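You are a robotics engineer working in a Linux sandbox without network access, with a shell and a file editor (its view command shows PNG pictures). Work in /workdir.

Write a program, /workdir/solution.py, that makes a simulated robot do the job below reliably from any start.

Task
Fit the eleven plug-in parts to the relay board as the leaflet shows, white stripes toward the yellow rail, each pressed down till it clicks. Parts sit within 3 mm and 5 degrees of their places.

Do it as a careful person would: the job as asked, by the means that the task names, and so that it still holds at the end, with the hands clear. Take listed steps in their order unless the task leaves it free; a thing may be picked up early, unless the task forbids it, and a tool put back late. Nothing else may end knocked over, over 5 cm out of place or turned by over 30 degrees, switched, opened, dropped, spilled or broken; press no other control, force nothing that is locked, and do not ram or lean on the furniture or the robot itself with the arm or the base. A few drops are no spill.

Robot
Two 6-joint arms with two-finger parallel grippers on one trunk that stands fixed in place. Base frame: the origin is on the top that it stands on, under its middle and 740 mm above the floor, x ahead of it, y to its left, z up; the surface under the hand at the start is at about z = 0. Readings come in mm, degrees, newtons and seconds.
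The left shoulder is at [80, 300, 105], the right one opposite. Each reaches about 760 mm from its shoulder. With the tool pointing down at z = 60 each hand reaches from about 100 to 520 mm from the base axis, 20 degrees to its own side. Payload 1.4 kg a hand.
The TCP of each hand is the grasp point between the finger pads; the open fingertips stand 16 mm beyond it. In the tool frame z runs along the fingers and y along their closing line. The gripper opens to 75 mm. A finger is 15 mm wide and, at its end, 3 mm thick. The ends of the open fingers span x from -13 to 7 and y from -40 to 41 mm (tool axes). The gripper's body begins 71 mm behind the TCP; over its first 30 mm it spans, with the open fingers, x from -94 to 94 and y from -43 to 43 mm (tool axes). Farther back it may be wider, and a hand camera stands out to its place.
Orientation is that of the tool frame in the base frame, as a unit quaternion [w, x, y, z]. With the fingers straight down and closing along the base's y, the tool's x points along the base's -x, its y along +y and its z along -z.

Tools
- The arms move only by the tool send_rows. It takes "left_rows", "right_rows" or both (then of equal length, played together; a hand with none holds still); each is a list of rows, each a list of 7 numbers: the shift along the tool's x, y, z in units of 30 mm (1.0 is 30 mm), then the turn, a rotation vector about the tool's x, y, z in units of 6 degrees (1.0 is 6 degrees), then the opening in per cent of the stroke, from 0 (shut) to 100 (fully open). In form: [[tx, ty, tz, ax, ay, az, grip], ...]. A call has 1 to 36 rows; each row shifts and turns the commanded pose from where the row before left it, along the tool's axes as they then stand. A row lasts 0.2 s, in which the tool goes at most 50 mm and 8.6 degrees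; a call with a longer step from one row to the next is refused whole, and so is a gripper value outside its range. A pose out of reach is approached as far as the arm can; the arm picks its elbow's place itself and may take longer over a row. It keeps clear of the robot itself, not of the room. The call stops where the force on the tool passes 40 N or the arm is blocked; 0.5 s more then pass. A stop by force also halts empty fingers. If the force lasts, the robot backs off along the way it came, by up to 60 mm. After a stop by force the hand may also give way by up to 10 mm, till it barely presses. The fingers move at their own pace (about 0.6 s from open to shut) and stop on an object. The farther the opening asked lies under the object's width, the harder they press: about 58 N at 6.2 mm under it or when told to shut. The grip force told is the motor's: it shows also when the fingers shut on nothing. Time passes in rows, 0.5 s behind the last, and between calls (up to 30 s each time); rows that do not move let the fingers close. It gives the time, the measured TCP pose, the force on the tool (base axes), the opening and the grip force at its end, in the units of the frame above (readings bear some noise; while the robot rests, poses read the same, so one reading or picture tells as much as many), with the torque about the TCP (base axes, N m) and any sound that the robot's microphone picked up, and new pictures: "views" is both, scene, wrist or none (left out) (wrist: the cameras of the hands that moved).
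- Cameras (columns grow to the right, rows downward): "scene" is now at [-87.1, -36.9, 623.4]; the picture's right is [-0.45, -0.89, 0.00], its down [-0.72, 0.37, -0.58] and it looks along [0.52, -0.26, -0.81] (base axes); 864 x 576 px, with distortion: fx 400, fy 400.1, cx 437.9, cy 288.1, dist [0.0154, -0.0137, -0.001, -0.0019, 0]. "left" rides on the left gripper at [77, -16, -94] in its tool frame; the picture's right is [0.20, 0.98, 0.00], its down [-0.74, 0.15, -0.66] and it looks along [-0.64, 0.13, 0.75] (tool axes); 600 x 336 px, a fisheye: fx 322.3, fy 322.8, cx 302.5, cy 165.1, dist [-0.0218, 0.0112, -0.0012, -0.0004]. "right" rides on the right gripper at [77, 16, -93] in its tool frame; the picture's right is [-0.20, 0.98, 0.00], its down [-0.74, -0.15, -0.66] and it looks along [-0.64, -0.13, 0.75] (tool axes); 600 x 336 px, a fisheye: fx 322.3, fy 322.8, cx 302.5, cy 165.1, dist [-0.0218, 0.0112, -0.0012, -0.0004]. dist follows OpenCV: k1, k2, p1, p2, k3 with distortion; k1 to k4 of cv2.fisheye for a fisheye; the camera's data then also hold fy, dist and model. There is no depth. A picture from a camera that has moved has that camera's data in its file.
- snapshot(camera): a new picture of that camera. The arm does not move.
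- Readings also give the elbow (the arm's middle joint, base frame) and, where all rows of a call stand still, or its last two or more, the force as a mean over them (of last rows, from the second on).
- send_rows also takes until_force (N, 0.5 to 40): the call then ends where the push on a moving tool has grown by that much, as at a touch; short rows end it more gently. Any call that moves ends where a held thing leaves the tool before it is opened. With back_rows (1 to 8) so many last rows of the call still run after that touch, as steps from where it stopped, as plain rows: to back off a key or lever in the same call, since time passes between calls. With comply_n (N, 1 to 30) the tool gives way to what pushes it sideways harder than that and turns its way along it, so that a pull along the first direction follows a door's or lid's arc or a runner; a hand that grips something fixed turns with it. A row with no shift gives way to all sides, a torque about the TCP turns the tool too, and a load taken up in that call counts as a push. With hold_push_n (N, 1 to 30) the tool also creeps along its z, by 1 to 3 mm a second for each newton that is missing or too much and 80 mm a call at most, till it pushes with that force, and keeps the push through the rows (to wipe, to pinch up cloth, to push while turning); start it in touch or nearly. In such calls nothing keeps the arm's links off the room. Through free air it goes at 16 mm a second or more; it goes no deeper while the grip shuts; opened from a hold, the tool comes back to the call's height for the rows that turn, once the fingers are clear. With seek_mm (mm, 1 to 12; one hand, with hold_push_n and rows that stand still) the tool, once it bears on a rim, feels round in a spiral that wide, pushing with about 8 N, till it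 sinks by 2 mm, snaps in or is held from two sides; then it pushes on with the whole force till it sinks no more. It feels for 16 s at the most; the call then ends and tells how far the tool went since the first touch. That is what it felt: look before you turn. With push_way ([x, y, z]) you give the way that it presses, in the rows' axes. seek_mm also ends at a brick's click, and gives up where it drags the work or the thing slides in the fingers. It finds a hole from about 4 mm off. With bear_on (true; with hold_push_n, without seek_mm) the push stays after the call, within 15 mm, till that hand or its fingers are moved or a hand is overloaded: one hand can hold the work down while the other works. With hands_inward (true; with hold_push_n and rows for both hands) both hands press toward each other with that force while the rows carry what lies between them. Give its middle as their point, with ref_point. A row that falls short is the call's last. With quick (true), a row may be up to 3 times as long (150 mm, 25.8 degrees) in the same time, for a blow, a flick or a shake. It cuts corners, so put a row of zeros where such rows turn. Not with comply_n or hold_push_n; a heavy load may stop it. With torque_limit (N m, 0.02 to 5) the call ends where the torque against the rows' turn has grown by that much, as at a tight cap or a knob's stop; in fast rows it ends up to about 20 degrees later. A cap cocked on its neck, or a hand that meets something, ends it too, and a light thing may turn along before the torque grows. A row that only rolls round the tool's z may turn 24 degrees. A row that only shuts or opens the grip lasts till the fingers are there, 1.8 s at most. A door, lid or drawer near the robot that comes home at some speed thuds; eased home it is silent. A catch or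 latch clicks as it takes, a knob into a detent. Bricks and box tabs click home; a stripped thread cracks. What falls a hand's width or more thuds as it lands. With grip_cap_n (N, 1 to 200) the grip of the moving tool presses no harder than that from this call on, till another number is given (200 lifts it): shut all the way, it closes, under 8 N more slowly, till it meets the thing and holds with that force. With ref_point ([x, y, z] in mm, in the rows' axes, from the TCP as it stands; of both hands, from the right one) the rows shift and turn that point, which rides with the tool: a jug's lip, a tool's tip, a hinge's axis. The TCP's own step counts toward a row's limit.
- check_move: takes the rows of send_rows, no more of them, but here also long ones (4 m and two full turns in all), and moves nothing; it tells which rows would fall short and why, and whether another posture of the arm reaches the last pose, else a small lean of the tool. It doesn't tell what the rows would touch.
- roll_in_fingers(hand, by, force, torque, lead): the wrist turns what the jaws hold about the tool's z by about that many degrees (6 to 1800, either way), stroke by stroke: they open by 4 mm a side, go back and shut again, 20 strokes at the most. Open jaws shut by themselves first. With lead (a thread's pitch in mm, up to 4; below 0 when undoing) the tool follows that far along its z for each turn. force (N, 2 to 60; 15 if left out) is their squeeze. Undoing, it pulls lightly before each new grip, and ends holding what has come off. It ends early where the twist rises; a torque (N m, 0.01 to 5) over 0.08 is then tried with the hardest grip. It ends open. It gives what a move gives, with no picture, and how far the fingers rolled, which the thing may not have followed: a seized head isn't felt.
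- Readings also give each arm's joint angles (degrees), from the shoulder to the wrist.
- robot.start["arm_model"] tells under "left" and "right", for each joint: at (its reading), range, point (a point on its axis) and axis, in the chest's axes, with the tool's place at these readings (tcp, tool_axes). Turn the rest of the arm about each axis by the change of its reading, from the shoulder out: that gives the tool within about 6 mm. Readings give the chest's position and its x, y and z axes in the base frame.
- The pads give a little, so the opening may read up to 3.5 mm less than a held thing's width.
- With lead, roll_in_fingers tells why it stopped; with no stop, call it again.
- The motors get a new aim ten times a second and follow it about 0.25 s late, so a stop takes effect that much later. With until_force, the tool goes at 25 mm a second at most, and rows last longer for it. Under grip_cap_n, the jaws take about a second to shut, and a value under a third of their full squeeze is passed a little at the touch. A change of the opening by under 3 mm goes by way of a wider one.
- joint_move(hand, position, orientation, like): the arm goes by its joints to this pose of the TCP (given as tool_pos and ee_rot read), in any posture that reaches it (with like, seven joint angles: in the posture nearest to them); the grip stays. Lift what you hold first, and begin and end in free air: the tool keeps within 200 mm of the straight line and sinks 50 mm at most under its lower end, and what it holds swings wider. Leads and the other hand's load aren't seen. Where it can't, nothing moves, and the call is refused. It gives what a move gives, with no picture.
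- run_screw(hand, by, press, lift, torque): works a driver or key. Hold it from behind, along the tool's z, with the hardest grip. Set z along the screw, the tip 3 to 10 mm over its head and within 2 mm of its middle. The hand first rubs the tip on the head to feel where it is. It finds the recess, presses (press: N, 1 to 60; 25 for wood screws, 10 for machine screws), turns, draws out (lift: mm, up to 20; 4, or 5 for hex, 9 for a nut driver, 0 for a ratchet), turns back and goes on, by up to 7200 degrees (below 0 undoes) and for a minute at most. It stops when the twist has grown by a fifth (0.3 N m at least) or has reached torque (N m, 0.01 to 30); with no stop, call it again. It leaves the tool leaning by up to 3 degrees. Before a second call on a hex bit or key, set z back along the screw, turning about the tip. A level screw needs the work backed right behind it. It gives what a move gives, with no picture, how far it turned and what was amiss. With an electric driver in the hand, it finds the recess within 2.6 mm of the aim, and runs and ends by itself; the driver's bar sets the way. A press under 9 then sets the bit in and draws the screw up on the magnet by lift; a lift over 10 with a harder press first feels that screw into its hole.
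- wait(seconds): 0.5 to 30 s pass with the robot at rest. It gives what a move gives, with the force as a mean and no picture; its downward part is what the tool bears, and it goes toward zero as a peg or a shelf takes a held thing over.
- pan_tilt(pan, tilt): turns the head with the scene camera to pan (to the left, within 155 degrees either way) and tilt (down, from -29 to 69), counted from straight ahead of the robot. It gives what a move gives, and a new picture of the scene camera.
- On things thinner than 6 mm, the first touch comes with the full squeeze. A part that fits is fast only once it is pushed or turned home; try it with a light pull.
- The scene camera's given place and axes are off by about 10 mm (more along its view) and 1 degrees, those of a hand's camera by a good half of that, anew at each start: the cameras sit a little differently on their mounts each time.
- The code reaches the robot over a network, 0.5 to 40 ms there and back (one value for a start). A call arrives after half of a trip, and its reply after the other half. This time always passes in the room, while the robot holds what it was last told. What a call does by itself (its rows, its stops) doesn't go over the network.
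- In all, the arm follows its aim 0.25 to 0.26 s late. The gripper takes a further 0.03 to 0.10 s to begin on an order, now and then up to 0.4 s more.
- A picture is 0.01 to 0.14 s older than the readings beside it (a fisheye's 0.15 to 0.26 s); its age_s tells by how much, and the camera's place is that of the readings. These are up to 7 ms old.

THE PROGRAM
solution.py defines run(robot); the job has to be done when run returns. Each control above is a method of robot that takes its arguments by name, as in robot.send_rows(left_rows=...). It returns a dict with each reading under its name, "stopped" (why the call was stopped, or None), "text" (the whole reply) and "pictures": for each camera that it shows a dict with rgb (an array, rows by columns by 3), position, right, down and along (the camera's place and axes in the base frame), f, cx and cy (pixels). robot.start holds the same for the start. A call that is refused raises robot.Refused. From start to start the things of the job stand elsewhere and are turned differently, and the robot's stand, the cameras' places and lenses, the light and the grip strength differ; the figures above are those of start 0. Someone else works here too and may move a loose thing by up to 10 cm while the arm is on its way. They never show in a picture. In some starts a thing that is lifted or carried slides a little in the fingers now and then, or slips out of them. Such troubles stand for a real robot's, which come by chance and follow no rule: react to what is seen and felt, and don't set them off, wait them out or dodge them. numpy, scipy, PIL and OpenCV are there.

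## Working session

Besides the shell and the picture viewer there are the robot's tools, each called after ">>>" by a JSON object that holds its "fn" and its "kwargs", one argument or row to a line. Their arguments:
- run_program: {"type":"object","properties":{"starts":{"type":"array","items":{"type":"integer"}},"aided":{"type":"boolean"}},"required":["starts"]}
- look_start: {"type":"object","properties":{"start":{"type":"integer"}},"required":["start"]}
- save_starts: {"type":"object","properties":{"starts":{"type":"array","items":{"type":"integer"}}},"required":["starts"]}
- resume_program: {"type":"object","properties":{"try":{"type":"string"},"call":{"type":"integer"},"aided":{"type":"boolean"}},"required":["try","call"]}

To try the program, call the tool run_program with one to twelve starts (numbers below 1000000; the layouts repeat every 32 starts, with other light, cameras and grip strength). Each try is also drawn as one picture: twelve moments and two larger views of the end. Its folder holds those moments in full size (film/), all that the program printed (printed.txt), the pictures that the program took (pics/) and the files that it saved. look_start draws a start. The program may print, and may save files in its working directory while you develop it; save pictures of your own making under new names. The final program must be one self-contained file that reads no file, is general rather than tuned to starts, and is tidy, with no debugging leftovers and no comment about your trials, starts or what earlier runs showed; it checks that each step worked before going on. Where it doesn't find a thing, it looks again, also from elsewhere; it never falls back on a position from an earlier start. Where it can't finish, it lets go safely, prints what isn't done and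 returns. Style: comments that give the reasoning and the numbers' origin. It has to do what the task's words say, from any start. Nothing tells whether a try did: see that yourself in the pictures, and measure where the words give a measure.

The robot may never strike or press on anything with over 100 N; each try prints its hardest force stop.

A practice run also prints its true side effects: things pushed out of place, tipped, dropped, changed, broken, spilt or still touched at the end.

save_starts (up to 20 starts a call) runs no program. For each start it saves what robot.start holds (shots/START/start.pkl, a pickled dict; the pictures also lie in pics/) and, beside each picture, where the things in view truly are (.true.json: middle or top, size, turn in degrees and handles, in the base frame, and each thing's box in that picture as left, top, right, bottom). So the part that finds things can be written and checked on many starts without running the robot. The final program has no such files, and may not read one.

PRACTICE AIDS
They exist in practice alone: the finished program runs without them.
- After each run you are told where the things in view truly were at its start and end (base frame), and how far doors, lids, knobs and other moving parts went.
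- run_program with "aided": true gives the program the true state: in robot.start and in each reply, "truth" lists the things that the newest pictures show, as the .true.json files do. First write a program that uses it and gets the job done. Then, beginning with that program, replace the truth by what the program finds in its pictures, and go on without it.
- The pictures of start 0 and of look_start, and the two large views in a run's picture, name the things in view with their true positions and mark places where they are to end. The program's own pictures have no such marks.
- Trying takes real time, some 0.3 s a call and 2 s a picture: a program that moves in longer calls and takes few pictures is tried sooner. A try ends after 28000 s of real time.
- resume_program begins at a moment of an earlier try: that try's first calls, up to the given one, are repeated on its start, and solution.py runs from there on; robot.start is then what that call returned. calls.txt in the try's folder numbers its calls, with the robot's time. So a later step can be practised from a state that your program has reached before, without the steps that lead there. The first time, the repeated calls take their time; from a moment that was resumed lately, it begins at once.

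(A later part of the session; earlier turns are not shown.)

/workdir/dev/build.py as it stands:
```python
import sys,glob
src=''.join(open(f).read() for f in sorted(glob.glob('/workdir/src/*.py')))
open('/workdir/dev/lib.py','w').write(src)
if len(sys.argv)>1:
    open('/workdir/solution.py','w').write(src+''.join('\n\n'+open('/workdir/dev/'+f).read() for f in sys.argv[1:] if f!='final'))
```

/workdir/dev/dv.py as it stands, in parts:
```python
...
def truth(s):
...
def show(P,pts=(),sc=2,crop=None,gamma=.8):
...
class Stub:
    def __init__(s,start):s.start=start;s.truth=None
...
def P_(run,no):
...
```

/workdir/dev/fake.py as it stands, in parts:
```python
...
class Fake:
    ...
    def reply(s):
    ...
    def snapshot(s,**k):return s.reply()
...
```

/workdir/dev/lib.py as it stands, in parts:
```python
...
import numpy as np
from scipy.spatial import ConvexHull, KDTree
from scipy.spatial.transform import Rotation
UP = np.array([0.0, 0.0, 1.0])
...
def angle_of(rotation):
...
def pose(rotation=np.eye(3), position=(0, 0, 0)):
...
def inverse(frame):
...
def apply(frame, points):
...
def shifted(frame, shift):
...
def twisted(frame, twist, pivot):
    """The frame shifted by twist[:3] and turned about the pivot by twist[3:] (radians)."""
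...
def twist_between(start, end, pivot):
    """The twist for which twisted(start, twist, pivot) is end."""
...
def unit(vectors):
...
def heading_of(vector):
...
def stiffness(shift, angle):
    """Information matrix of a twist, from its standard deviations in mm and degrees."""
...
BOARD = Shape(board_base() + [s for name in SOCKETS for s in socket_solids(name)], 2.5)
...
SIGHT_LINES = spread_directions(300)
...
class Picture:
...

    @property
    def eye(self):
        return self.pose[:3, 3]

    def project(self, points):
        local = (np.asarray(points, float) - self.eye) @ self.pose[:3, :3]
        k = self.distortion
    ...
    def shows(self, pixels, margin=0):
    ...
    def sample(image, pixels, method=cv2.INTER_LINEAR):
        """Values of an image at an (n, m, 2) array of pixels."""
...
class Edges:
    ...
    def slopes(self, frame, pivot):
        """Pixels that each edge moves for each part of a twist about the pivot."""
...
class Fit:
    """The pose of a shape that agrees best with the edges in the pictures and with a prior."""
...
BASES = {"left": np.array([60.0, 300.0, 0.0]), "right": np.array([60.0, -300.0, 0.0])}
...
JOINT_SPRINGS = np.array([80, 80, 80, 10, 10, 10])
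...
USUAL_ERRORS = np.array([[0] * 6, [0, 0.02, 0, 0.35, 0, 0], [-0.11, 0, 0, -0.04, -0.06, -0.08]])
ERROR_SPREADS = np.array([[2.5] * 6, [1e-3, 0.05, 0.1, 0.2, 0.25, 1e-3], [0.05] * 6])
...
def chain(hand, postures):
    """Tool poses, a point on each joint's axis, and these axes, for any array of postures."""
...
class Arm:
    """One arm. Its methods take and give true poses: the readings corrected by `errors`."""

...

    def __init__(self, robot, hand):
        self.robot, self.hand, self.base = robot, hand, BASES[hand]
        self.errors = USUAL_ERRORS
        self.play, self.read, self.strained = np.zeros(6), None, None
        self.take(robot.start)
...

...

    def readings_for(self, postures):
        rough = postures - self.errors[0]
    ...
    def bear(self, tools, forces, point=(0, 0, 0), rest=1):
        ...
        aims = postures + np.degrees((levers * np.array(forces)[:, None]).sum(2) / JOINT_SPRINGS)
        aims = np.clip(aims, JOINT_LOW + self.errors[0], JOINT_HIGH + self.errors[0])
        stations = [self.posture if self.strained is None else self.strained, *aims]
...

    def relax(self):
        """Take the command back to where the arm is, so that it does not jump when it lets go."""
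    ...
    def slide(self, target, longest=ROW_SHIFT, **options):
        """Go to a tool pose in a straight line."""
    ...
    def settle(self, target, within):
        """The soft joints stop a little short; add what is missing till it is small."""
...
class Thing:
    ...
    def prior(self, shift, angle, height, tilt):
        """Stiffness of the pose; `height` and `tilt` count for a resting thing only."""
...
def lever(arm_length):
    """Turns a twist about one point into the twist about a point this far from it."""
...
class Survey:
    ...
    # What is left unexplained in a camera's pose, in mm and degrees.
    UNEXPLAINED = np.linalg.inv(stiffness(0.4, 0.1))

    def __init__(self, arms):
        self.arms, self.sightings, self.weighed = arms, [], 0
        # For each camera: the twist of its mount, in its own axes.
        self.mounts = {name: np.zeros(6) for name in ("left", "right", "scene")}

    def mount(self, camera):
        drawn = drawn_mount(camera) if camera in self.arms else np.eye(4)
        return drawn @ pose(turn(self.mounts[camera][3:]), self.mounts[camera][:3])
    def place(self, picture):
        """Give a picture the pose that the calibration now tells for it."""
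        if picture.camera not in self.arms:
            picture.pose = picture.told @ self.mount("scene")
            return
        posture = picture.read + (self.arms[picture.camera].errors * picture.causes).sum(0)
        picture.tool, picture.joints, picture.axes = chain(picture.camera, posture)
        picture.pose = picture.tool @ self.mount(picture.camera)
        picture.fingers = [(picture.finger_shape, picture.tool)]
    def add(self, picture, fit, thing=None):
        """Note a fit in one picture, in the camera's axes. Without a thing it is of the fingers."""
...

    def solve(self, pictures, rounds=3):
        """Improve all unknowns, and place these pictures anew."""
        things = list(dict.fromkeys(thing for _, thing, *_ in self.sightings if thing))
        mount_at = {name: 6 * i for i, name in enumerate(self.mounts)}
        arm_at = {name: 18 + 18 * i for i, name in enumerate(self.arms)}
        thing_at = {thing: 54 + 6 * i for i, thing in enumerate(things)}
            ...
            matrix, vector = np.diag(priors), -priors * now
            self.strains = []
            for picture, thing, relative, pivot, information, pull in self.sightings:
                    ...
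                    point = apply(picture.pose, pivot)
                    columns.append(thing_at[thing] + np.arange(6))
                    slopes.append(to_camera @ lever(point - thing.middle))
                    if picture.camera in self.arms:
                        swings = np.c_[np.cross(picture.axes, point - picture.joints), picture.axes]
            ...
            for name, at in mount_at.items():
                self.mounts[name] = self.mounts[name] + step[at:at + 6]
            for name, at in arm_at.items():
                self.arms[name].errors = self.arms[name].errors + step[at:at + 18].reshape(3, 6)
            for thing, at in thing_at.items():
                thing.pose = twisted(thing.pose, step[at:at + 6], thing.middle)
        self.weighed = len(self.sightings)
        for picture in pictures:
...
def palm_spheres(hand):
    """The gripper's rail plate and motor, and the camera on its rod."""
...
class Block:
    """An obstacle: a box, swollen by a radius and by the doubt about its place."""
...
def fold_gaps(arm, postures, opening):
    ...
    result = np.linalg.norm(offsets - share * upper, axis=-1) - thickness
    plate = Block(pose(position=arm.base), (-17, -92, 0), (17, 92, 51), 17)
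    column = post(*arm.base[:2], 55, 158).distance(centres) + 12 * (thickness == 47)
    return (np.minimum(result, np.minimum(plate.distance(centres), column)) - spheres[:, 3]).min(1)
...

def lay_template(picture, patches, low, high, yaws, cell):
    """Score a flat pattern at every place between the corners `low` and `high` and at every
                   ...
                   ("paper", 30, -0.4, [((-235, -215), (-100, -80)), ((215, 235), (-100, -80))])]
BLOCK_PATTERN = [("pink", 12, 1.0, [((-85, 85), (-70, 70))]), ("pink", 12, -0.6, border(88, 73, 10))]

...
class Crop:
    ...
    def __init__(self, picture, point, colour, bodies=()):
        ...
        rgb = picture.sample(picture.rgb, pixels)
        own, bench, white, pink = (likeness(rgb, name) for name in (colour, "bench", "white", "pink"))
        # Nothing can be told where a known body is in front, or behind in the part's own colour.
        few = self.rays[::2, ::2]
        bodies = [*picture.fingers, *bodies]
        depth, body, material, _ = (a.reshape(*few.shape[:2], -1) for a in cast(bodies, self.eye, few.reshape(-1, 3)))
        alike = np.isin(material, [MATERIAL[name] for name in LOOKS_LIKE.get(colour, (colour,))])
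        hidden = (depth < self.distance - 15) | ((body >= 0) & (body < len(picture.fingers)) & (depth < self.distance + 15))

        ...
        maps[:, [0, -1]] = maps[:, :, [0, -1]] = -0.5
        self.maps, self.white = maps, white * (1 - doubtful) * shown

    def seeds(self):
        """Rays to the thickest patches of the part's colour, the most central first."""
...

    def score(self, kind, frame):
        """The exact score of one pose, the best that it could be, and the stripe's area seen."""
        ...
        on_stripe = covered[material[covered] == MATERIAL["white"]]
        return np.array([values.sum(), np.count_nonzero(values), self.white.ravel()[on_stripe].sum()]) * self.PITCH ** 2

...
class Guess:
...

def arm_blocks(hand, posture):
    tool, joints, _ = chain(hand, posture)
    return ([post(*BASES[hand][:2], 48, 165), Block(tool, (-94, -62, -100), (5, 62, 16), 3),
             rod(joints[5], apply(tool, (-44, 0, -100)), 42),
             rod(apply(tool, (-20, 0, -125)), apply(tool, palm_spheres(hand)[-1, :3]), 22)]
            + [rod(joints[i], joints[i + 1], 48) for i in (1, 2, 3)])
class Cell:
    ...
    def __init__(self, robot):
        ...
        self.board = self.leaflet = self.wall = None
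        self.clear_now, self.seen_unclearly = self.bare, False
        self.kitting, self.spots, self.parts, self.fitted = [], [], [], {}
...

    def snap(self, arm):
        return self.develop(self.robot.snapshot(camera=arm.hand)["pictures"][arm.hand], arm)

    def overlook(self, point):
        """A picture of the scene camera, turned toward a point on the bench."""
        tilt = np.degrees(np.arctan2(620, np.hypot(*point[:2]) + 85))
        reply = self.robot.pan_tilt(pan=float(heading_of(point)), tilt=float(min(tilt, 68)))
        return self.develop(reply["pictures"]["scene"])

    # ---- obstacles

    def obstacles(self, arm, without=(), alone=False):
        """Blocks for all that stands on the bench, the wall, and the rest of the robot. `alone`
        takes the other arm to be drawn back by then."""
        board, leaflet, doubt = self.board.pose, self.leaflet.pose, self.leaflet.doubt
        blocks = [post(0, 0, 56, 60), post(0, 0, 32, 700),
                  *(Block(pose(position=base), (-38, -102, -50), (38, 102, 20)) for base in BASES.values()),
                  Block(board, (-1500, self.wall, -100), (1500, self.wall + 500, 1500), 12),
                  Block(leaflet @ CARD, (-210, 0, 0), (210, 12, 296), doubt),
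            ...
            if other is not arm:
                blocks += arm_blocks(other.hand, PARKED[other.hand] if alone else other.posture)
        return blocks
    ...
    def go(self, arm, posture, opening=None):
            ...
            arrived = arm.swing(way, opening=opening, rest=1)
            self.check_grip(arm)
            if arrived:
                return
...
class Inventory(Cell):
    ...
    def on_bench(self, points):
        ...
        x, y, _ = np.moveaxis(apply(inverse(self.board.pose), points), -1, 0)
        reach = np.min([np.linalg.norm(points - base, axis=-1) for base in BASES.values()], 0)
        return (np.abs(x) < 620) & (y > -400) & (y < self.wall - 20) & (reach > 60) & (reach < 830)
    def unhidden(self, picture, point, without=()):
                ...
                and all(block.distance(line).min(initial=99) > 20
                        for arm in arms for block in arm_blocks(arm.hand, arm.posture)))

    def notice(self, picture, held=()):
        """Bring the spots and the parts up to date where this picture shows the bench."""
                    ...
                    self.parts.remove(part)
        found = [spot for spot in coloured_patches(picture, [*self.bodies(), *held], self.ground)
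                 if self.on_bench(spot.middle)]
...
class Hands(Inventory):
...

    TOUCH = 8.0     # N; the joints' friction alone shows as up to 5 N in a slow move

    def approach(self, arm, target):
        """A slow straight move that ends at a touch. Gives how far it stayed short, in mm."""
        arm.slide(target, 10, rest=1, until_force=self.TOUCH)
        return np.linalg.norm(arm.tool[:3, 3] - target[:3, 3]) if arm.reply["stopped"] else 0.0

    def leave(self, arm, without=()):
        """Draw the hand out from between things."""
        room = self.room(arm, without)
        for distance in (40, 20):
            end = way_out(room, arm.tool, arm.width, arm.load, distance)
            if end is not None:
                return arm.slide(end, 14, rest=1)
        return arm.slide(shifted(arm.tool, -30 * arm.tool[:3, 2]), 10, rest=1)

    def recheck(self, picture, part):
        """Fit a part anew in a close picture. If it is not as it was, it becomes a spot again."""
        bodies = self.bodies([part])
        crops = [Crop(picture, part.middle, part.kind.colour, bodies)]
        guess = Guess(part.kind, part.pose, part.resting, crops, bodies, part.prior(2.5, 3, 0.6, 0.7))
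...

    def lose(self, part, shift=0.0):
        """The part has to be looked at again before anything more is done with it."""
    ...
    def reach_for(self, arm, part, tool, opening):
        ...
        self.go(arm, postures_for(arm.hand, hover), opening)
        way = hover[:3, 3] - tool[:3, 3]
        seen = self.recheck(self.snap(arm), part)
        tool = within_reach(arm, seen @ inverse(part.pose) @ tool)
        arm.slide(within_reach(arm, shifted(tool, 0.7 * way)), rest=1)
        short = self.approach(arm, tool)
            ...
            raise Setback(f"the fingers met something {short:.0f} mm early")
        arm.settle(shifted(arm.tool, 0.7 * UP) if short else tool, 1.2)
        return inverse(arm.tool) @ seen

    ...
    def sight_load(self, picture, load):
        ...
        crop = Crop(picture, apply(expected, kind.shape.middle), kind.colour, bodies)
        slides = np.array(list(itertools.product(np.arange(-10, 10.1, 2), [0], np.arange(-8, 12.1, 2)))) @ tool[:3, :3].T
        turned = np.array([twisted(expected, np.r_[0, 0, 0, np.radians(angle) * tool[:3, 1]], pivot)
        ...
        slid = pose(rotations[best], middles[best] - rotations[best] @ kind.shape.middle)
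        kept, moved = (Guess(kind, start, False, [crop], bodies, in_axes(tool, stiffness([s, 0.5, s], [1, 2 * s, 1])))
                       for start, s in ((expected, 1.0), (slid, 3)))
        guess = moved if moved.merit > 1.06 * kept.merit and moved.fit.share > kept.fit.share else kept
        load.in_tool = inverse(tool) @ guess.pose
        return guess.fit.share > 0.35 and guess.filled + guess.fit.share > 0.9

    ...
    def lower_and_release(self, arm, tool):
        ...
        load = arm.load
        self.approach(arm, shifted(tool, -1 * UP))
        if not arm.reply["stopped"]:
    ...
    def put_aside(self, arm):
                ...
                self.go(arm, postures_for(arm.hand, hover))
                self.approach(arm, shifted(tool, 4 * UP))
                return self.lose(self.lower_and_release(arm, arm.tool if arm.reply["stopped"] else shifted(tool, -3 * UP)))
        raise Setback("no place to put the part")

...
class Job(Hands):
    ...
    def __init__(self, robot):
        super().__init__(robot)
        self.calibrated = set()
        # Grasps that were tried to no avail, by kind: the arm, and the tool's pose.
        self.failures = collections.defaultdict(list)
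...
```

View /workdir/tmp/m.png

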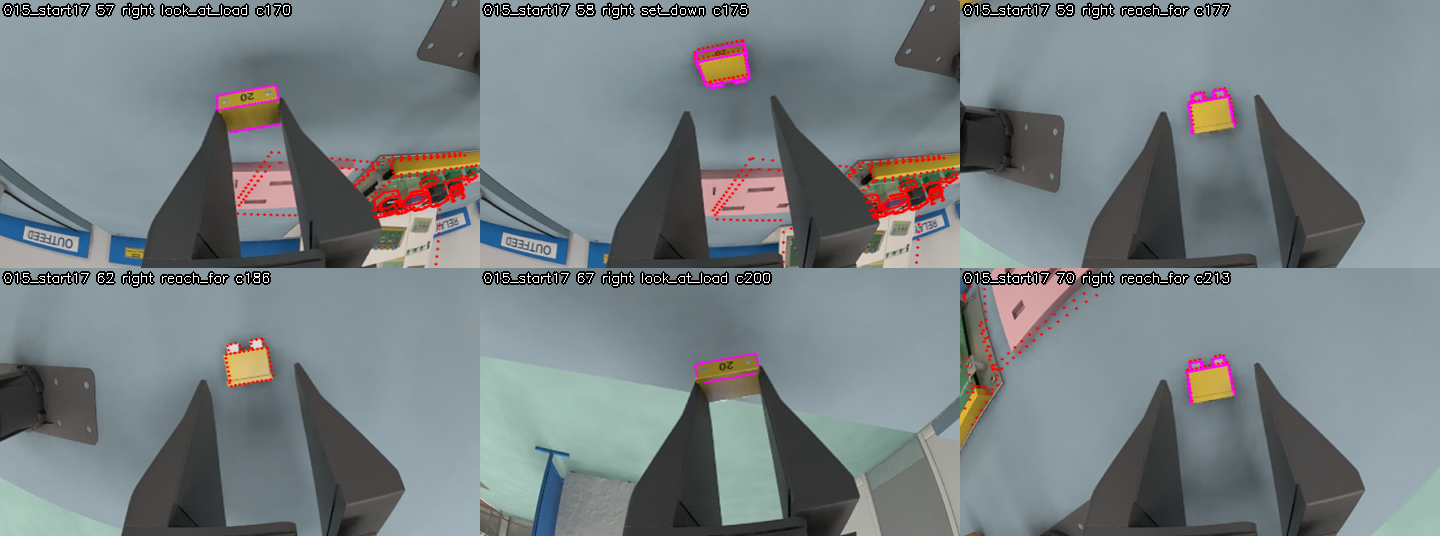

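```bash
cd /workdir; grep -n "chain(\|postures_for(" src/*.py | cut -c1-170
```

```text
src/40_arm.py:39:def chain(hand, postures):
src/40_arm.py:59:def postures_for(hand, tools):
src/40_arm.py:81:    tools, joints, axes = chain(hand, postures)
src/40_arm.py:108:        tool, joints, axes = chain(self.hand, read)
src/40_arm.py:133:        return chain(self.hand, self.posture)[0]
src/40_arm.py:147:        tools, grip = chain(self.hand, self.readings_for(np.array(postures)))[0], 100 * self.opening / STROKE
src/40_arm.py:163:        postures = postures_for(self.hand, np.array(tools))
src/40_arm.py:164:        _, joints, axes = chain(self.hand, postures)
src/40_arm.py:187:            tools = chain(self.hand, postures)[0]
src/40_arm.py:204:            return postures_for(self.hand, tools)
src/44_survey.py:61:        picture.tool, picture.joints, picture.axes = chain(picture.camera, posture)
src/46_room.py:83:    tools, joints, _ = chain(arm.hand, arm.readings_for(postures))
src/46_room.py:113:        tools, joints, _ = chain(self.arm.hand, postures)
src/46_room.py:143:        at_ends, tcps = all_gaps(stations[:2]), chain(self.arm.hand, stations[:2])[0][:, :3, 3]
src/46_room.py:149:            gone = np.linalg.norm(chain(self.arm.hand, postures)[0][:, None, :3, 3] - tcps, axis=2)
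src/60_cell.py:34:    tool, joints, _ = chain(hand, posture)
src/60_cell.py:200:        postures, toward = postures_for(arm.hand, tools), -tools[:, :3, :3] @ sight
src/70_grasp.py:67:    postures = postures_for(arm.hand, tools)
src/70_grasp.py:94:        postures = postures_for(room.arm.hand, line)
src/72_rough.py:26:        if closing[across] < 0.81 or arm.spare(postures_for(arm.hand, shifted(tool, -14 * axes[:, 2]))) < 0:
src/72_rough.py:46:                          & (arm.spare(postures_for(arm.hand, tools)) > 3))
src/72_rough.py:91:    keep = np.flatnonzero(arm.spare(postures_for(arm.hand, tools)) > 3)
src/78_hands.py:54:        self.go(arm, postures_for(arm.hand, hover), opening)
src/78_hands.py:72:        free = [room.gaps(postures_for(arm.hand, tool[None]), width + 2 * play)[0] for play in plays]
src/78_hands.py:123:        self.go(arm, postures_for(arm.hand, hover))
src/78_hands.py:165:            if hover is not None and self.can_go(arm, postures_for(arm.hand, hover)):
src/78_hands.py:166:                self.go(arm, postures_for(arm.hand, hover))
src/78_hands.py:187:        if arm.spare(postures_for(arm.hand, shifted(tool, distance * inward))) > 0.5:
src/82_job.py:118:        if hover is not None and self.can_go(arm, postures_for(arm.hand, hover), opening):
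src/82_job.py:150:            if hover is not None and self.can_go(arm, postures_for(arm.hand, hover)):
src/82_job.py:153:                self.go(arm, postures_for(arm.hand, hover))
```

```bash
cd /workdir; export OMP_NUM_THREADS=1 OPENBLAS_NUM_THREADS=1; cp -r src tmp/src_v1
cat > dev/ed.py <<'E'
import re,glob
def rep(f,a,b,n=1):
    p=glob.glob(f'/workdir/src/{f}*.py')[0];s=open(p).read()
    assert s.count(a)>=1,(f,'missing',a[:70])
    assert n==0 or s.count(a)==n,(f,s.count(a),a[:70])
    open(p,'w').write(s.replace(a,b))
def between(f,start,end,b):
    "replace from start up to (not including) end"
    p=glob.glob(f'/workdir/src/{f}*.py')[0];s=open(p).read()
    assert s.count(start)==1,(f,s.count(start),start)
    i=s.index(start);j=len(s) if end is None else s.index(end,i+len(start))
    open(p,'w').write(s[:i]+b+s[j:])
E
python3 - <<'E'
import sys;sys.path.insert(0,'dev')
from ed import *
for f in ('60','70','72','78','82'):
    p=glob.glob(f'src/{f}*')[0];s=open(p).read()
    s=s.replace('postures_for(room.arm.hand, ','room.arm.postures_for(').replace('postures_for(arm.hand, ','arm.postures_for(')
    open(p,'w').write(s)
rep('46','chain(self.arm.hand, ','self.arm.chain(',0)
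rep('40','def postures_for(hand, tools):','def solve_chain(hand, tools):')
rep('40','''        self.errors = USUAL_ERRORS
''','''        self.errors, self.stand = USUAL_ERRORS, np.eye(4)
''')
rep('40','''    """One arm. Its methods take and give true poses: the readings corrected by `errors`."""''',
'''    """One arm. Its methods take and give true poses over a level bench: the readings corrected
    by `errors`, and by `stand`, which is the slight lean of the robot."""''')
rep('40','''    def readings_for(self, postures):''','''    def chain(self, postures):
        tools, joints, axes = chain(self.hand, postures)
        return self.stand @ tools, apply(self.stand, joints), axes @ self.stand[:3, :3].T

    def postures_for(self, tools):
        return solve_chain(self.hand, inverse(self.stand) @ tools)

    def readings_for(self, postures):''')
rep('40','return chain(self.hand, self.posture)[0]','return self.chain(self.posture)[0]')
between('40','        postures = postures_for(self.hand, np.array(tools))','        aims = np.clip','''        postures = self.postures_for(np.array(tools))
        aims = postures + self.strain(postures, np.array(forces), point)
''')
rep('40','''    def relax(self):''','''    def strain(self, postures, forces, point=(0, 0, 0)):
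        """The degrees by which the joints' springs are wound up when they give these forces."""
        tools, joints, axes = self.chain(postures)
        levers = np.cross(axes, (tools @ [*point, 1])[..., None, :3] - joints) / 1000
        return np.degrees((levers * forces[..., None, :]).sum(-1) / JOINT_SPRINGS)

    def ease(self):
        """Take off the push that the motors' torque shows."""
        self.strained = self.posture - self.strain(self.posture, self.force)
        self.relax()

    def relax(self):''')
rep('40','return postures_for(self.hand, tools)','return self.postures_for(tools)')
# survey
rep('44','''        self.mounts = {name: np.zeros(6) for name in ("left", "right", "scene")}
''','''        self.mounts = {name: np.zeros(6) for name in ("left", "right", "scene")}
        # And the twist of what carries it (an arm or the neck) against the level bench.
        self.stands = {name: np.zeros(6) for name in self.mounts}
''')
rep('44','''    UNEXPLAINED = np.linalg.inv(stiffness(0.4, 0.1))
''','''    UNEXPLAINED = np.linalg.inv(stiffness(0.4, 0.1))
    # The whole robot may stand some mm high or low and lean by a degree; its three columns
    # agree far better than that.
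    STANDS = np.linalg.inv(np.kron(np.ones((3, 3)), np.linalg.inv(stiffness([0.1, 0.1, 5], [0.8, 1.2, 0.01])))
                           + np.kron(np.eye(3), np.linalg.inv(stiffness(1, [0.15, 0.15, 0.01]))))
''')
between('44','        if picture.camera not in self.arms:\n            picture.pose = picture.told','        picture.pose = picture.tool @','''        if picture.camera not in self.arms:
            picture.pose = twisted(picture.told, self.stands["scene"], np.zeros(3)) @ self.mount("scene")
            return
        arm = self.arms[picture.camera]
        picture.tool, picture.joints, picture.axes = arm.chain(picture.read + (arm.errors * picture.causes).sum(0))
''')
between('44','        arm_at = {name','            self.strains = []','''        stand_at = {name: 18 + 6 * i for i, name in enumerate(self.stands)}
        arm_at = {name: 36 + 18 * i for i, name in enumerate(self.arms)}
        thing_at = {thing: 72 + 6 * i for i, thing in enumerate(things)}
        # The task gives the cameras' errors: 10 mm and 1 degree, about half that on a hand.
        priors = block_diag(
            *[stiffness([4, 4, 7], 0.5)] * 2, stiffness([10, 10, 20], 1), self.STANDS,
            *[np.diag(ERROR_SPREADS.ravel() ** -2)] * 2,
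            *[thing.prior(100, 30, 0.25, 0.2 if thing.shape is BOARD else 0.6) for thing in things])
        for _ in range(rounds):
            now = np.concatenate(
                [*self.mounts.values(), *self.stands.values()]
                + [(arm.errors - USUAL_ERRORS).ravel() for arm in self.arms.values()]
                + [twist_between(t.first_pose, t.pose, t.middle) for t in things])
            matrix, vector = priors.copy(), -priors @ now
''')
rep('44','''                    columns.append(thing_at[thing] + np.arange(6))
                    slopes.append(to_camera @ lever(point - thing.middle))
''','''                    columns += [thing_at[thing] + np.arange(6), stand_at[picture.camera] + np.arange(6)]
                    slopes += [to_camera @ lever(point - thing.middle), -to_camera @ lever(point)]
''')
rep('44','''                self.mounts[name] = self.mounts[name] + step[at:at + 6]
            for name, at in arm_at.items():
''','''                self.mounts[name] = self.mounts[name] + step[at:at + 6]
            for name, at in stand_at.items():
                self.stands[name] = self.stands[name] + step[at:at + 6]
            for name, at in arm_at.items():
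                self.arms[name].stand = twisted(np.eye(4), self.stands[name], np.zeros(3))
''')
rep('10','from scipy.spatial import ConvexHull','from scipy.linalg import block_diag\nfrom scipy.spatial import ConvexHull')
# arm blocks
rep('60','''def arm_blocks(hand, posture):
    tool, joints, _ = chain(hand, posture)
    return ([post(*BASES[hand][:2], 48, 165)''','''def arm_blocks(arm, posture):
    tool, joints, _ = arm.chain(posture)
    return ([post(*arm.base[:2], 48, 165)''')
rep('60','palm_spheres(hand)[-1, :3]','palm_spheres(arm.hand)[-1, :3]')
rep('60','arm_blocks(other.hand, PARKED','arm_blocks(other, PARKED')
rep('64','arm_blocks(arm.hand, arm.posture)','arm_blocks(arm, arm.posture)')
# crop
between('52','        own, bench, white, pink = (likeness','        # Nothing can be told','''        own, bench, white, pink = (likeness(rgb, name) for name in (colour, "bench", "white", "pink"))
        # Where a lamp is mirrored in a part, its colour is washed out to half or less.
        grey = (np.maximum(rgb, 0) + 12).mean(2, keepdims=True)
        pale = likeness(grey * ((np.maximum(rgb, 0) + 12) / grey) ** 2.2 - 12, colour)
        own = np.maximum(own, 0.6 * pale * (1 - bench) * (1 - pink) * (colour != "black"))
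        white = white * (1 - own)
''')
rep('52','''        self.maps, self.white = maps, white * (1 - doubtful) * shown
''','''        self.maps, self.white = maps, white * (1 - doubtful) * shown
        self.telling = shown * (1 - doubtful) * (1 - 0.85 * alike)
''')
rep('52','''        return np.array([values.sum(), np.count_nonzero(values), self.white.ravel()[on_stripe].sum()]) * self.PITCH ** 2''',
'''        sums = values.sum(), self.telling.ravel()[covered].sum(), self.white.ravel()[on_stripe].sum()
        return np.array(sums) * self.PITCH ** 2''')
E
python3 dev/build.py; grep -n "def \|^for\|^if" dev/replay8.py | head; cat dev/replay8.py | head -40; ls tmp/*.py | tr '\n' ' '
```

```text
3:for run in RUNS8[int(sys.argv[1])::2]:
import sys;sys.path.insert(0,'/workdir/dev')
from dv import *
for run in RUNS8[int(sys.argv[1])::2]:
    D=rec(run);s=int(run.split('start')[1]);st=shot(s);c=Cell(Stub(st));S=c.survey
    c.find_fixtures(c.develop(st['pictures']['scene']))
    for h,a in c.arms.items():c.sight_fingers(c.develop(st['pictures'][h],a))
    c.kitting=[Thing('k',KITTING_BLOCK,pose(about_z(t['yaw']),[*t['centre'][:2],0]),doubt=10) for t in D['truth'] if t['name']=='kitting block']
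    groups={}
    for d in D['pics']:
        if d['camera']=='scene':continue
        if d['tag']=='board':
            P=pic(d,D['tints']);S.place(P);c.sight_fingers(P) if len(S.sightings)%3==0 else 0;c.sight_board(P)
        elif isinstance(d['tag'],tuple):groups.setdefault(tuple(d['tag'][1]['centre']),[]).append(d)
    print(run,'board',c.board.pose[:3,3],'strain',np.percentile(S.strains,[50,90,100]).round(1))
    off=np.zeros(3)
    for key,ds in groups.items():
        t=ds[0]['tag'][1];k=kind_of(t);Ps=[pic(d,D['tints']) for d in ds]
        for P in Ps:S.place(P)
        g=locate(kinds_like(k),Ps[:2],np.array(key)+off,c.bodies(),c.ground)
        if not g:print('  ',k.name,'NONE');continue
        g=g[0];th=Thing(g.kind,g.kind.shape,g.pose,g.resting);out=[]
        for P in Ps:
            f=Fit([P],g.kind.shape,g.pose,stiffness(4,2),(8,6,4,3,2,2),c.bodies())
            d=(f.pose-g.pose)@np.r_[g.kind.shape.middle,1];v=unit(g.middle-P.eye);out.append('%.2f:%.1f/%.1f'%(f.share,np.linalg.norm(d[:3]-v*(v@d[:3])),v@d[:3]))
            if f.share>.55 and len(out)<=2:S.add(P,f,th)
        S.solve([])
        print('  ',Ps[0].camera[0],k.name[:12],'ok' if g.kind is k else 'KIND',t['tilt'],'%.0f'%np.degrees(np.arccos(g.pose[2,2])),'dyaw %.0f'%wrapped(heading_of(g.pose[:,0])-t['yaw']),g.resting,(g.middle-key).round(1),'%.2f'%g.filled,*out,np.round(S.strains[-2:]))
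tmp/a.py tmp/cal1.py tmp/cal2.py tmp/cal3.py tmp/cal4.py tmp/t1.py tmp/t2.py 
```

```bash
cd /workdir; export OMP_NUM_THREADS=1 OPENBLAS_NUM_THREADS=1
python3 - <<'E'
import sys;sys.path.insert(0,'dev')
from ed import *
# gauge on the board
between('44','    # The whole robot may stand','\n    def __init__(self, arms)','''    # All poses are reckoned from where the board was first seen, on a level bench. Against
    # that the whole robot may be off by centimetres and lean by a degree; its three columns
    # agree among themselves far better.
    STANDS = np.linalg.inv(np.kron(np.ones((3, 3)), np.linalg.inv(stiffness([25, 25, 5], [0.8, 1.2, 3])))
                           + np.kron(np.eye(3), np.linalg.inv(stiffness(1, [0.15, 0.15, 0.01]))))
''')
rep('44','''*[thing.prior(100, 30, 0.25, 0.2 if thing.shape is BOARD else 0.6) for thing in things])''',
'''*[stiffness(0.1, 0.05) if thing.shape is BOARD else thing.prior(100, 30, 0.25, 0.6) for thing in things])''')
rep('44','''    def solve(self, pictures, rounds=3):
        """Improve all unknowns, and place these pictures anew."""
''','''    def solve(self, pictures, wary=False):
        """Improve all unknowns, and place these pictures anew. Unless `wary`, the newest
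        sightings are believed however far they are from what was thought."""
        self.weighed = len(self.sightings) if wary else self.weighed
''')
rep('44','for _ in range(rounds):','for _ in range(2 if wary else 3):')
rep('40','self.robot, self.hand, self.base = robot, hand, BASES[hand]','self.robot, self.hand = robot, hand')
rep('40','''    @property
    def posture(self):''','''    @property
    def base(self):
        return apply(self.stand, BASES[self.hand])

    @property
    def posture(self):''')
rep('40','by `errors`, and by `stand`, which is the slight lean of the robot."""','by `errors`, and by `stand`, which is how the robot stands against the bench."""')
rep('46','pose(position=arm.base), (-17','pose(position=BASES[arm.hand]), (-17')
rep('46','post(*arm.base[:2], 55, 158)','post(*BASES[arm.hand][:2], 55, 158)')
rep('60','''        blocks = [post(0, 0, 56, 60), post(0, 0, 32, 700),
                  *(Block(pose(position=base), (-38, -102, -50), (38, 102, 20)) for base in BASES.values()),
''','''        neck = self.survey.stands["scene"][:2]
        blocks = [post(*neck, 56, 60), post(*neck, 32, 700),
                  *(Block(pose(each.stand[:3, :3], each.base), (-38, -102, -50), (38, 102, 20))
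                    for each in self.arms.values()),
''')
rep('64','for base in BASES.values()], 0)','for arm in self.arms.values()], 0)')
rep('64','np.linalg.norm(points - base, axis=-1)','np.linalg.norm(points - arm.base, axis=-1)')
# opportunistic board sightings
between('60','    def snap(self, arm):','    def overlook','''    def snap(self, arm):
        """A picture of a hand's camera. Each sight of the board improves the calibration."""
        picture = self.develop(self.robot.snapshot(camera=arm.hand)["pictures"][arm.hand], arm)
        corners = apply(self.board.pose, BOARD.corners)
        in_view = picture.shows(picture.project(corners)) & ((corners - picture.eye) @ picture.pose[:3, 2] > 0)
        if arm in self.calibrated and not arm.load and in_view.mean() > 0.25:
            fit = Fit([picture], BOARD, self.board.pose, stiffness(5, 1), (10, 7, 4, 2, 2), self.bodies([self.board]))
            if fit.share > 0.5 and fit.matched > 120:
                self.survey.add(picture, fit, self.board)
                self.survey.solve([picture], wary=True)
        return picture

''')
rep('60','self.clear_now, self.seen_unclearly = self.bare, False','self.clear_now, self.seen_unclearly, self.calibrated = self.bare, False, set()')
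rep('82','        self.calibrated = set()\n','')
# colours
rep('50','''def lay_template(''','''def loose_likeness(rgb, colour):
    """Where a lamp is mirrored in a part, its colour is washed out to half or less."""
    lifted = np.maximum(rgb, 0) + 12
    grey = lifted.mean(-1, keepdims=True)
    pale = likeness(grey * (lifted / grey) ** 2.2 - 12, colour) * (colour != "black")
    return np.maximum(likeness(rgb, colour), 0.6 * pale * (1 - likeness(rgb, "bench")) * (1 - likeness(rgb, "pink")))


def lay_template(''')
between('52','        own, bench, white, pink = (likeness','        # Nothing can be told','''        own, bench, pink = loose_likeness(rgb, colour), likeness(rgb, "bench"), likeness(rgb, "pink")
        white = likeness(rgb, "white") * (1 - own)
''')
rep('52','''    def score(self, kind, frame):''','''    def likeliest(self, kind, frame, shifts, axis, angles, pivot):
        """The best of the poses that a frame takes by these shifts and turns about an axis."""
        turned = np.array([twisted(frame, np.r_[0, 0, 0, np.radians(angle) * axis], pivot) for angle in angles])
        rotations = np.repeat(turned[:, :3, :3], len(shifts), 0)
        middles = ((turned @ [*kind.shape.middle, 1])[:, None, :3] + shifts).reshape(-1, 3)
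        best = self.scores(kind, rotations, middles, 400).argmax()
        return pose(rotations[best], middles[best] - rotations[best] @ kind.shape.middle)

    def score(self, kind, frame):''')
# kitting
rep('50','''BLOCK_PATTERN = [("pink", 12, 1.0, [((-85, 85), (-70, 70))]), ("pink", 12, -0.6, border(88, 73, 10))]''',
'''# What is neither pink nor bench, such as an arm in front of the block, counts for nothing.
BLOCK_PATTERN = [("pink", 12, 1.0, [((-85, 85), (-70, 70))]), ("bench", 12, -1.0, [((-85, 85), (-70, 70))]),
                 ("pink", 12, -0.6, border(88, 73, 10)), ("bench", 12, 0.6, border(88, 73, 10))]''')
between('64','    def notice(self','        found = [spot for spot in coloured','''    def notice(self, picture, held=(), sure=None):
        """Bring the spots and the parts (but for one that is `sure`) up to date where this
        picture shows the bench."""
        if picture.fisheye:
            for thing in (*self.kitting, self.leaflet):
                self.refit(picture, thing)
        for part in list(self.parts):
            if part is not sure and self.unhidden(picture, part.middle, [part]):
                rings = picture.project(part.middle + np.array([5, 10, 15])[:, None, None] * SIGHT_LINES[::6])
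                if loose_likeness(picture.sample(picture.rgb, rings), part.kind.colour).mean() < 0.05:
                    self.parts.remove(part)
''')
# hands
between('78','    TOUCH = 8.0','    def leave','''    def approach(self, arm, target):
        """A slow straight move that ends at a touch. Gives how far it stayed short, in mm. The
        joints' friction alone can stop it once, so only a try that gains nothing is a touch."""
        way = unit((target - arm.tool)[:3, 3])
        for _ in range(4):
            before = arm.tool
            arm.slide(target, 10, rest=1, until_force=13)
            short, gained = (target - arm.tool)[:3, 3] @ way, (arm.tool - before)[:3, 3] @ way
            if short < 1.2:
                return 0.0
            if gained < 0.7 and (arm.reply["stopped"] or arm.force @ way < -5):
                break
        arm.ease()
        return short

''')
between('78','        crops = [Crop(picture, part.middle','    def lose','''        crop = Crop(picture, part.middle, part.kind.colour, bodies)
        moved = crop.likeliest(part.kind, part.pose, grid_in((-12, -12, 0), (12, 12, 0), 2), UP, (-6, 0, 6), part.middle)
        guess = max((Guess(part.kind, start, part.resting, [crop], bodies, part.prior(2.5, 3, 1.2, 0.7))
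                     for start in (part.pose, moved)), key=lambda guess: guess.filled + 1.5 * guess.fit.share)
        if guess.fit.share < 0.3 or guess.filled + 1.5 * guess.fit.share < 1.2:
            self.lose(part)
            self.notice(picture)
            raise Setback(f"the {part.kind.name} is not where it was")
        self.notice(picture, sure=part)
        return guess.pose

''')
rep('78','''        way = hover[:3, 3] - tool[:3, 3]
        seen = self.recheck(self.snap(arm), part)
        tool = within_reach(arm, seen @ inverse(part.pose) @ tool)
''','''        way, grasp = hover[:3, 3] - tool[:3, 3], inverse(part.pose) @ tool
        seen = self.recheck(self.snap(arm), part)
        tool = within_reach(arm, seen @ grasp)
''')
rep('78','''        arm.settle(shifted(arm.tool, 0.7 * UP) if short else tool, 1.2)
''','''        arm.settle(shifted(tool, (short and short + 0.7) * unit(way)), 1.2)
''')
between('78','        slides = np.array(list(itertools','        kept, moved = (Guess','''        slides = grid_in((-10, 0, -8), (10, 0, 12), 2) @ tool[:3, :3].T
        slid = crop.likeliest(kind, expected, slides, tool[:3, 1], range(-40, 41, 5), pivot)
''')
between('78','        guess = moved if moved.merit','        load.in_tool = inverse','''        # The farther it would have slid, the more clearly that has to show.
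        due = 1.04 + 0.004 * angle_of(inverse(expected) @ moved.pose) + 0.01 * np.linalg.norm(moved.middle - kept.middle)
        guess = moved if moved.merit > due * kept.merit and moved.fit.share > kept.fit.share - 0.02 else kept
''')
rep('78','return guess.fit.share > 0.35 and guess.filled + guess.fit.share > 0.9','return guess.fit.share > 0.25 and guess.filled + guess.fit.share > 0.75')
between('78','        self.approach(arm, shifted(tool, -1 * UP))','        self.check_grip(arm)\n        part = Thing','''        self.approach(arm, shifted(tool, -6 * UP))
''')
between('78','                self.approach(arm, shifted(tool, 4 * UP))','        raise Setback("no place','''                return self.lose(self.lower_and_release(arm, tool))
''')
E
python3 dev/build.py
cat > tmp/t3.py <<'E'
import sys;sys.path.insert(0,'/workdir/dev')
from dv import *
# kitting block search on recorded scene pictures
for run in ('015_start17','015_start1','014_start18','014_start21','014_start29','014_start30'):
    Ps=[P_(run,n) for n in range(1,17)];Ps=[P for P in Ps if P.camera=='scene'][-3:];B=Ps[0].board
    for side,P in zip((-1,1),Ps[1:]):
        yaws=heading_of(B[:,0])+np.arange(-90,90,7.5)
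        f,sc=find_pattern(P,BLOCK_PATTERN,apply(B,(300*side,0,0)),220,yaws);L=inverse(B)@f
        print(run,side,L[:2,3].round(0),'%.0f'%heading_of(L[:,0]),'%.2f'%sc)
E
python3 tmp/t3.py; python3 - <<'E'
import sys;sys.path.insert(0,'/workdir/dev')
from dv import *
for s in range(32):print(s,[(t['centre'][:2],t['yaw']) for t in truth(s) if t['name']=='kitting block'],end=' | ')
E
```

```text
015_start17 -1 [-275.   -9.] -0 1.48
015_start17 1 [251. -26.] 86 0.94
015_start1 -1 [-267.  -11.] -0 1.45
015_start1 1 [246. -16.] -90 0.75
014_start18 -1 [-287.  -34.] 2 1.49
014_start18 1 [265. -11.] -1 1.26
014_start21 -1 [-270.   -9.] -0 1.47
014_start21 1 [262. -13.] -0 1.33
014_start29 -1 [-274.  -10.] -0 1.49
014_start29 1 [262. -16.] -0 1.26
014_start30 -1 [-267.  -11.] -1 1.44
014_start30 1 [258. -10.] -1 1.28
0 [([325.0, -570.0], -90.0), ([325.0, -30.0], -90.0)] | 1 [([325.0, -470.0], -90.0), ([325.0, 70.0], -90.0)] | 2 [([612.0, -457.0], -25.0), ([251.0, -4.0], -45.0)] | 3 [([633.0, -385.0], -45.0), ([251.0, -4.0], -45.0)] | 4 [([562.0, -385.0], -45.0), ([180.0, -4.0], -45.0)] | 5 [([316.0, -471.0], -85.0), ([325.0, 70.0], -90.0)] | 6 [([562.0, -315.0], -45.0), ([173.0, 69.0], -44.0)] | 7 [([325.0, -470.0], -90.0), ([325.0, 70.0], -90.0)] | 8 [([633.0, -385.0], -45.0), ([251.0, -4.0], -45.0)] | 9 [([347.0, -504.0], -108.0), ([325.0, 70.0], -90.0)] | 10 [([633.0, -385.0], -45.0), ([227.0, -48.0], -39.0)] | 11 [([388.0, -504.0], -83.0), ([325.0, 70.0], -90.0)] | 12 [([325.0, -470.0], -90.0), ([325.0, 70.0], -90.0)] | 13 [([278.0, -458.0], -93.0), ([325.0, 70.0], -90.0)] | 14 [([325.0, 70.0], -90.0), ([386.0, -471.0], -78.0)] | 15 [([633.0, -385.0], -45.0), ([252.0, 19.0], -38.0)] | 16 [([251.0, -4.0], -45.0)] | 17 [([325.0, -470.0], -90.0), ([325.0, 70.0], -90.0)] | 18 [([633.0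, -385.0], -45.0), ([223.0, -12.0], -43.0)] | 19 [([633.0, -385.0], -45.0), ([251.0, -4.0], -45.0)] | 20 [([633.0, -385.0], -45.0), ([251.0, -4.0], -45.0)] | 21 [([633.0, -385.0], -45.0), ([251.0, -4.0], -45.0)] | 22 [([265.0, 4.0], -44.0)] | 23 [([336.0, -462.0], -93.0), ([325.0, 70.0], -90.0)] | 24 [([562.0, -385.0], -45.0), ([163.0, 32.0], -44.0)] | 25 [([633.0, -385.0], -45.0), ([251.0, -4.0], -45.0)] | 26 [([562.0, -385.0], -45.0), ([180.0, -4.0], -45.0)] | 27 [([598.0, -421.0], -45.0), ([216.0, -39.0], -45.0)] | 28 [([562.0, -315.0], -45.0), ([180.0, 67.0], -45.0)] | 29 [([633.0, -385.0], -45.0), ([251.0, -4.0], -45.0)] | 30 [([633.0, -385.0], -45.0), ([251.0, -4.0], -45.0)] | 31 [([562.0, -456.0], -45.0), ([128.0, -83.0], -46.0)] | 
```

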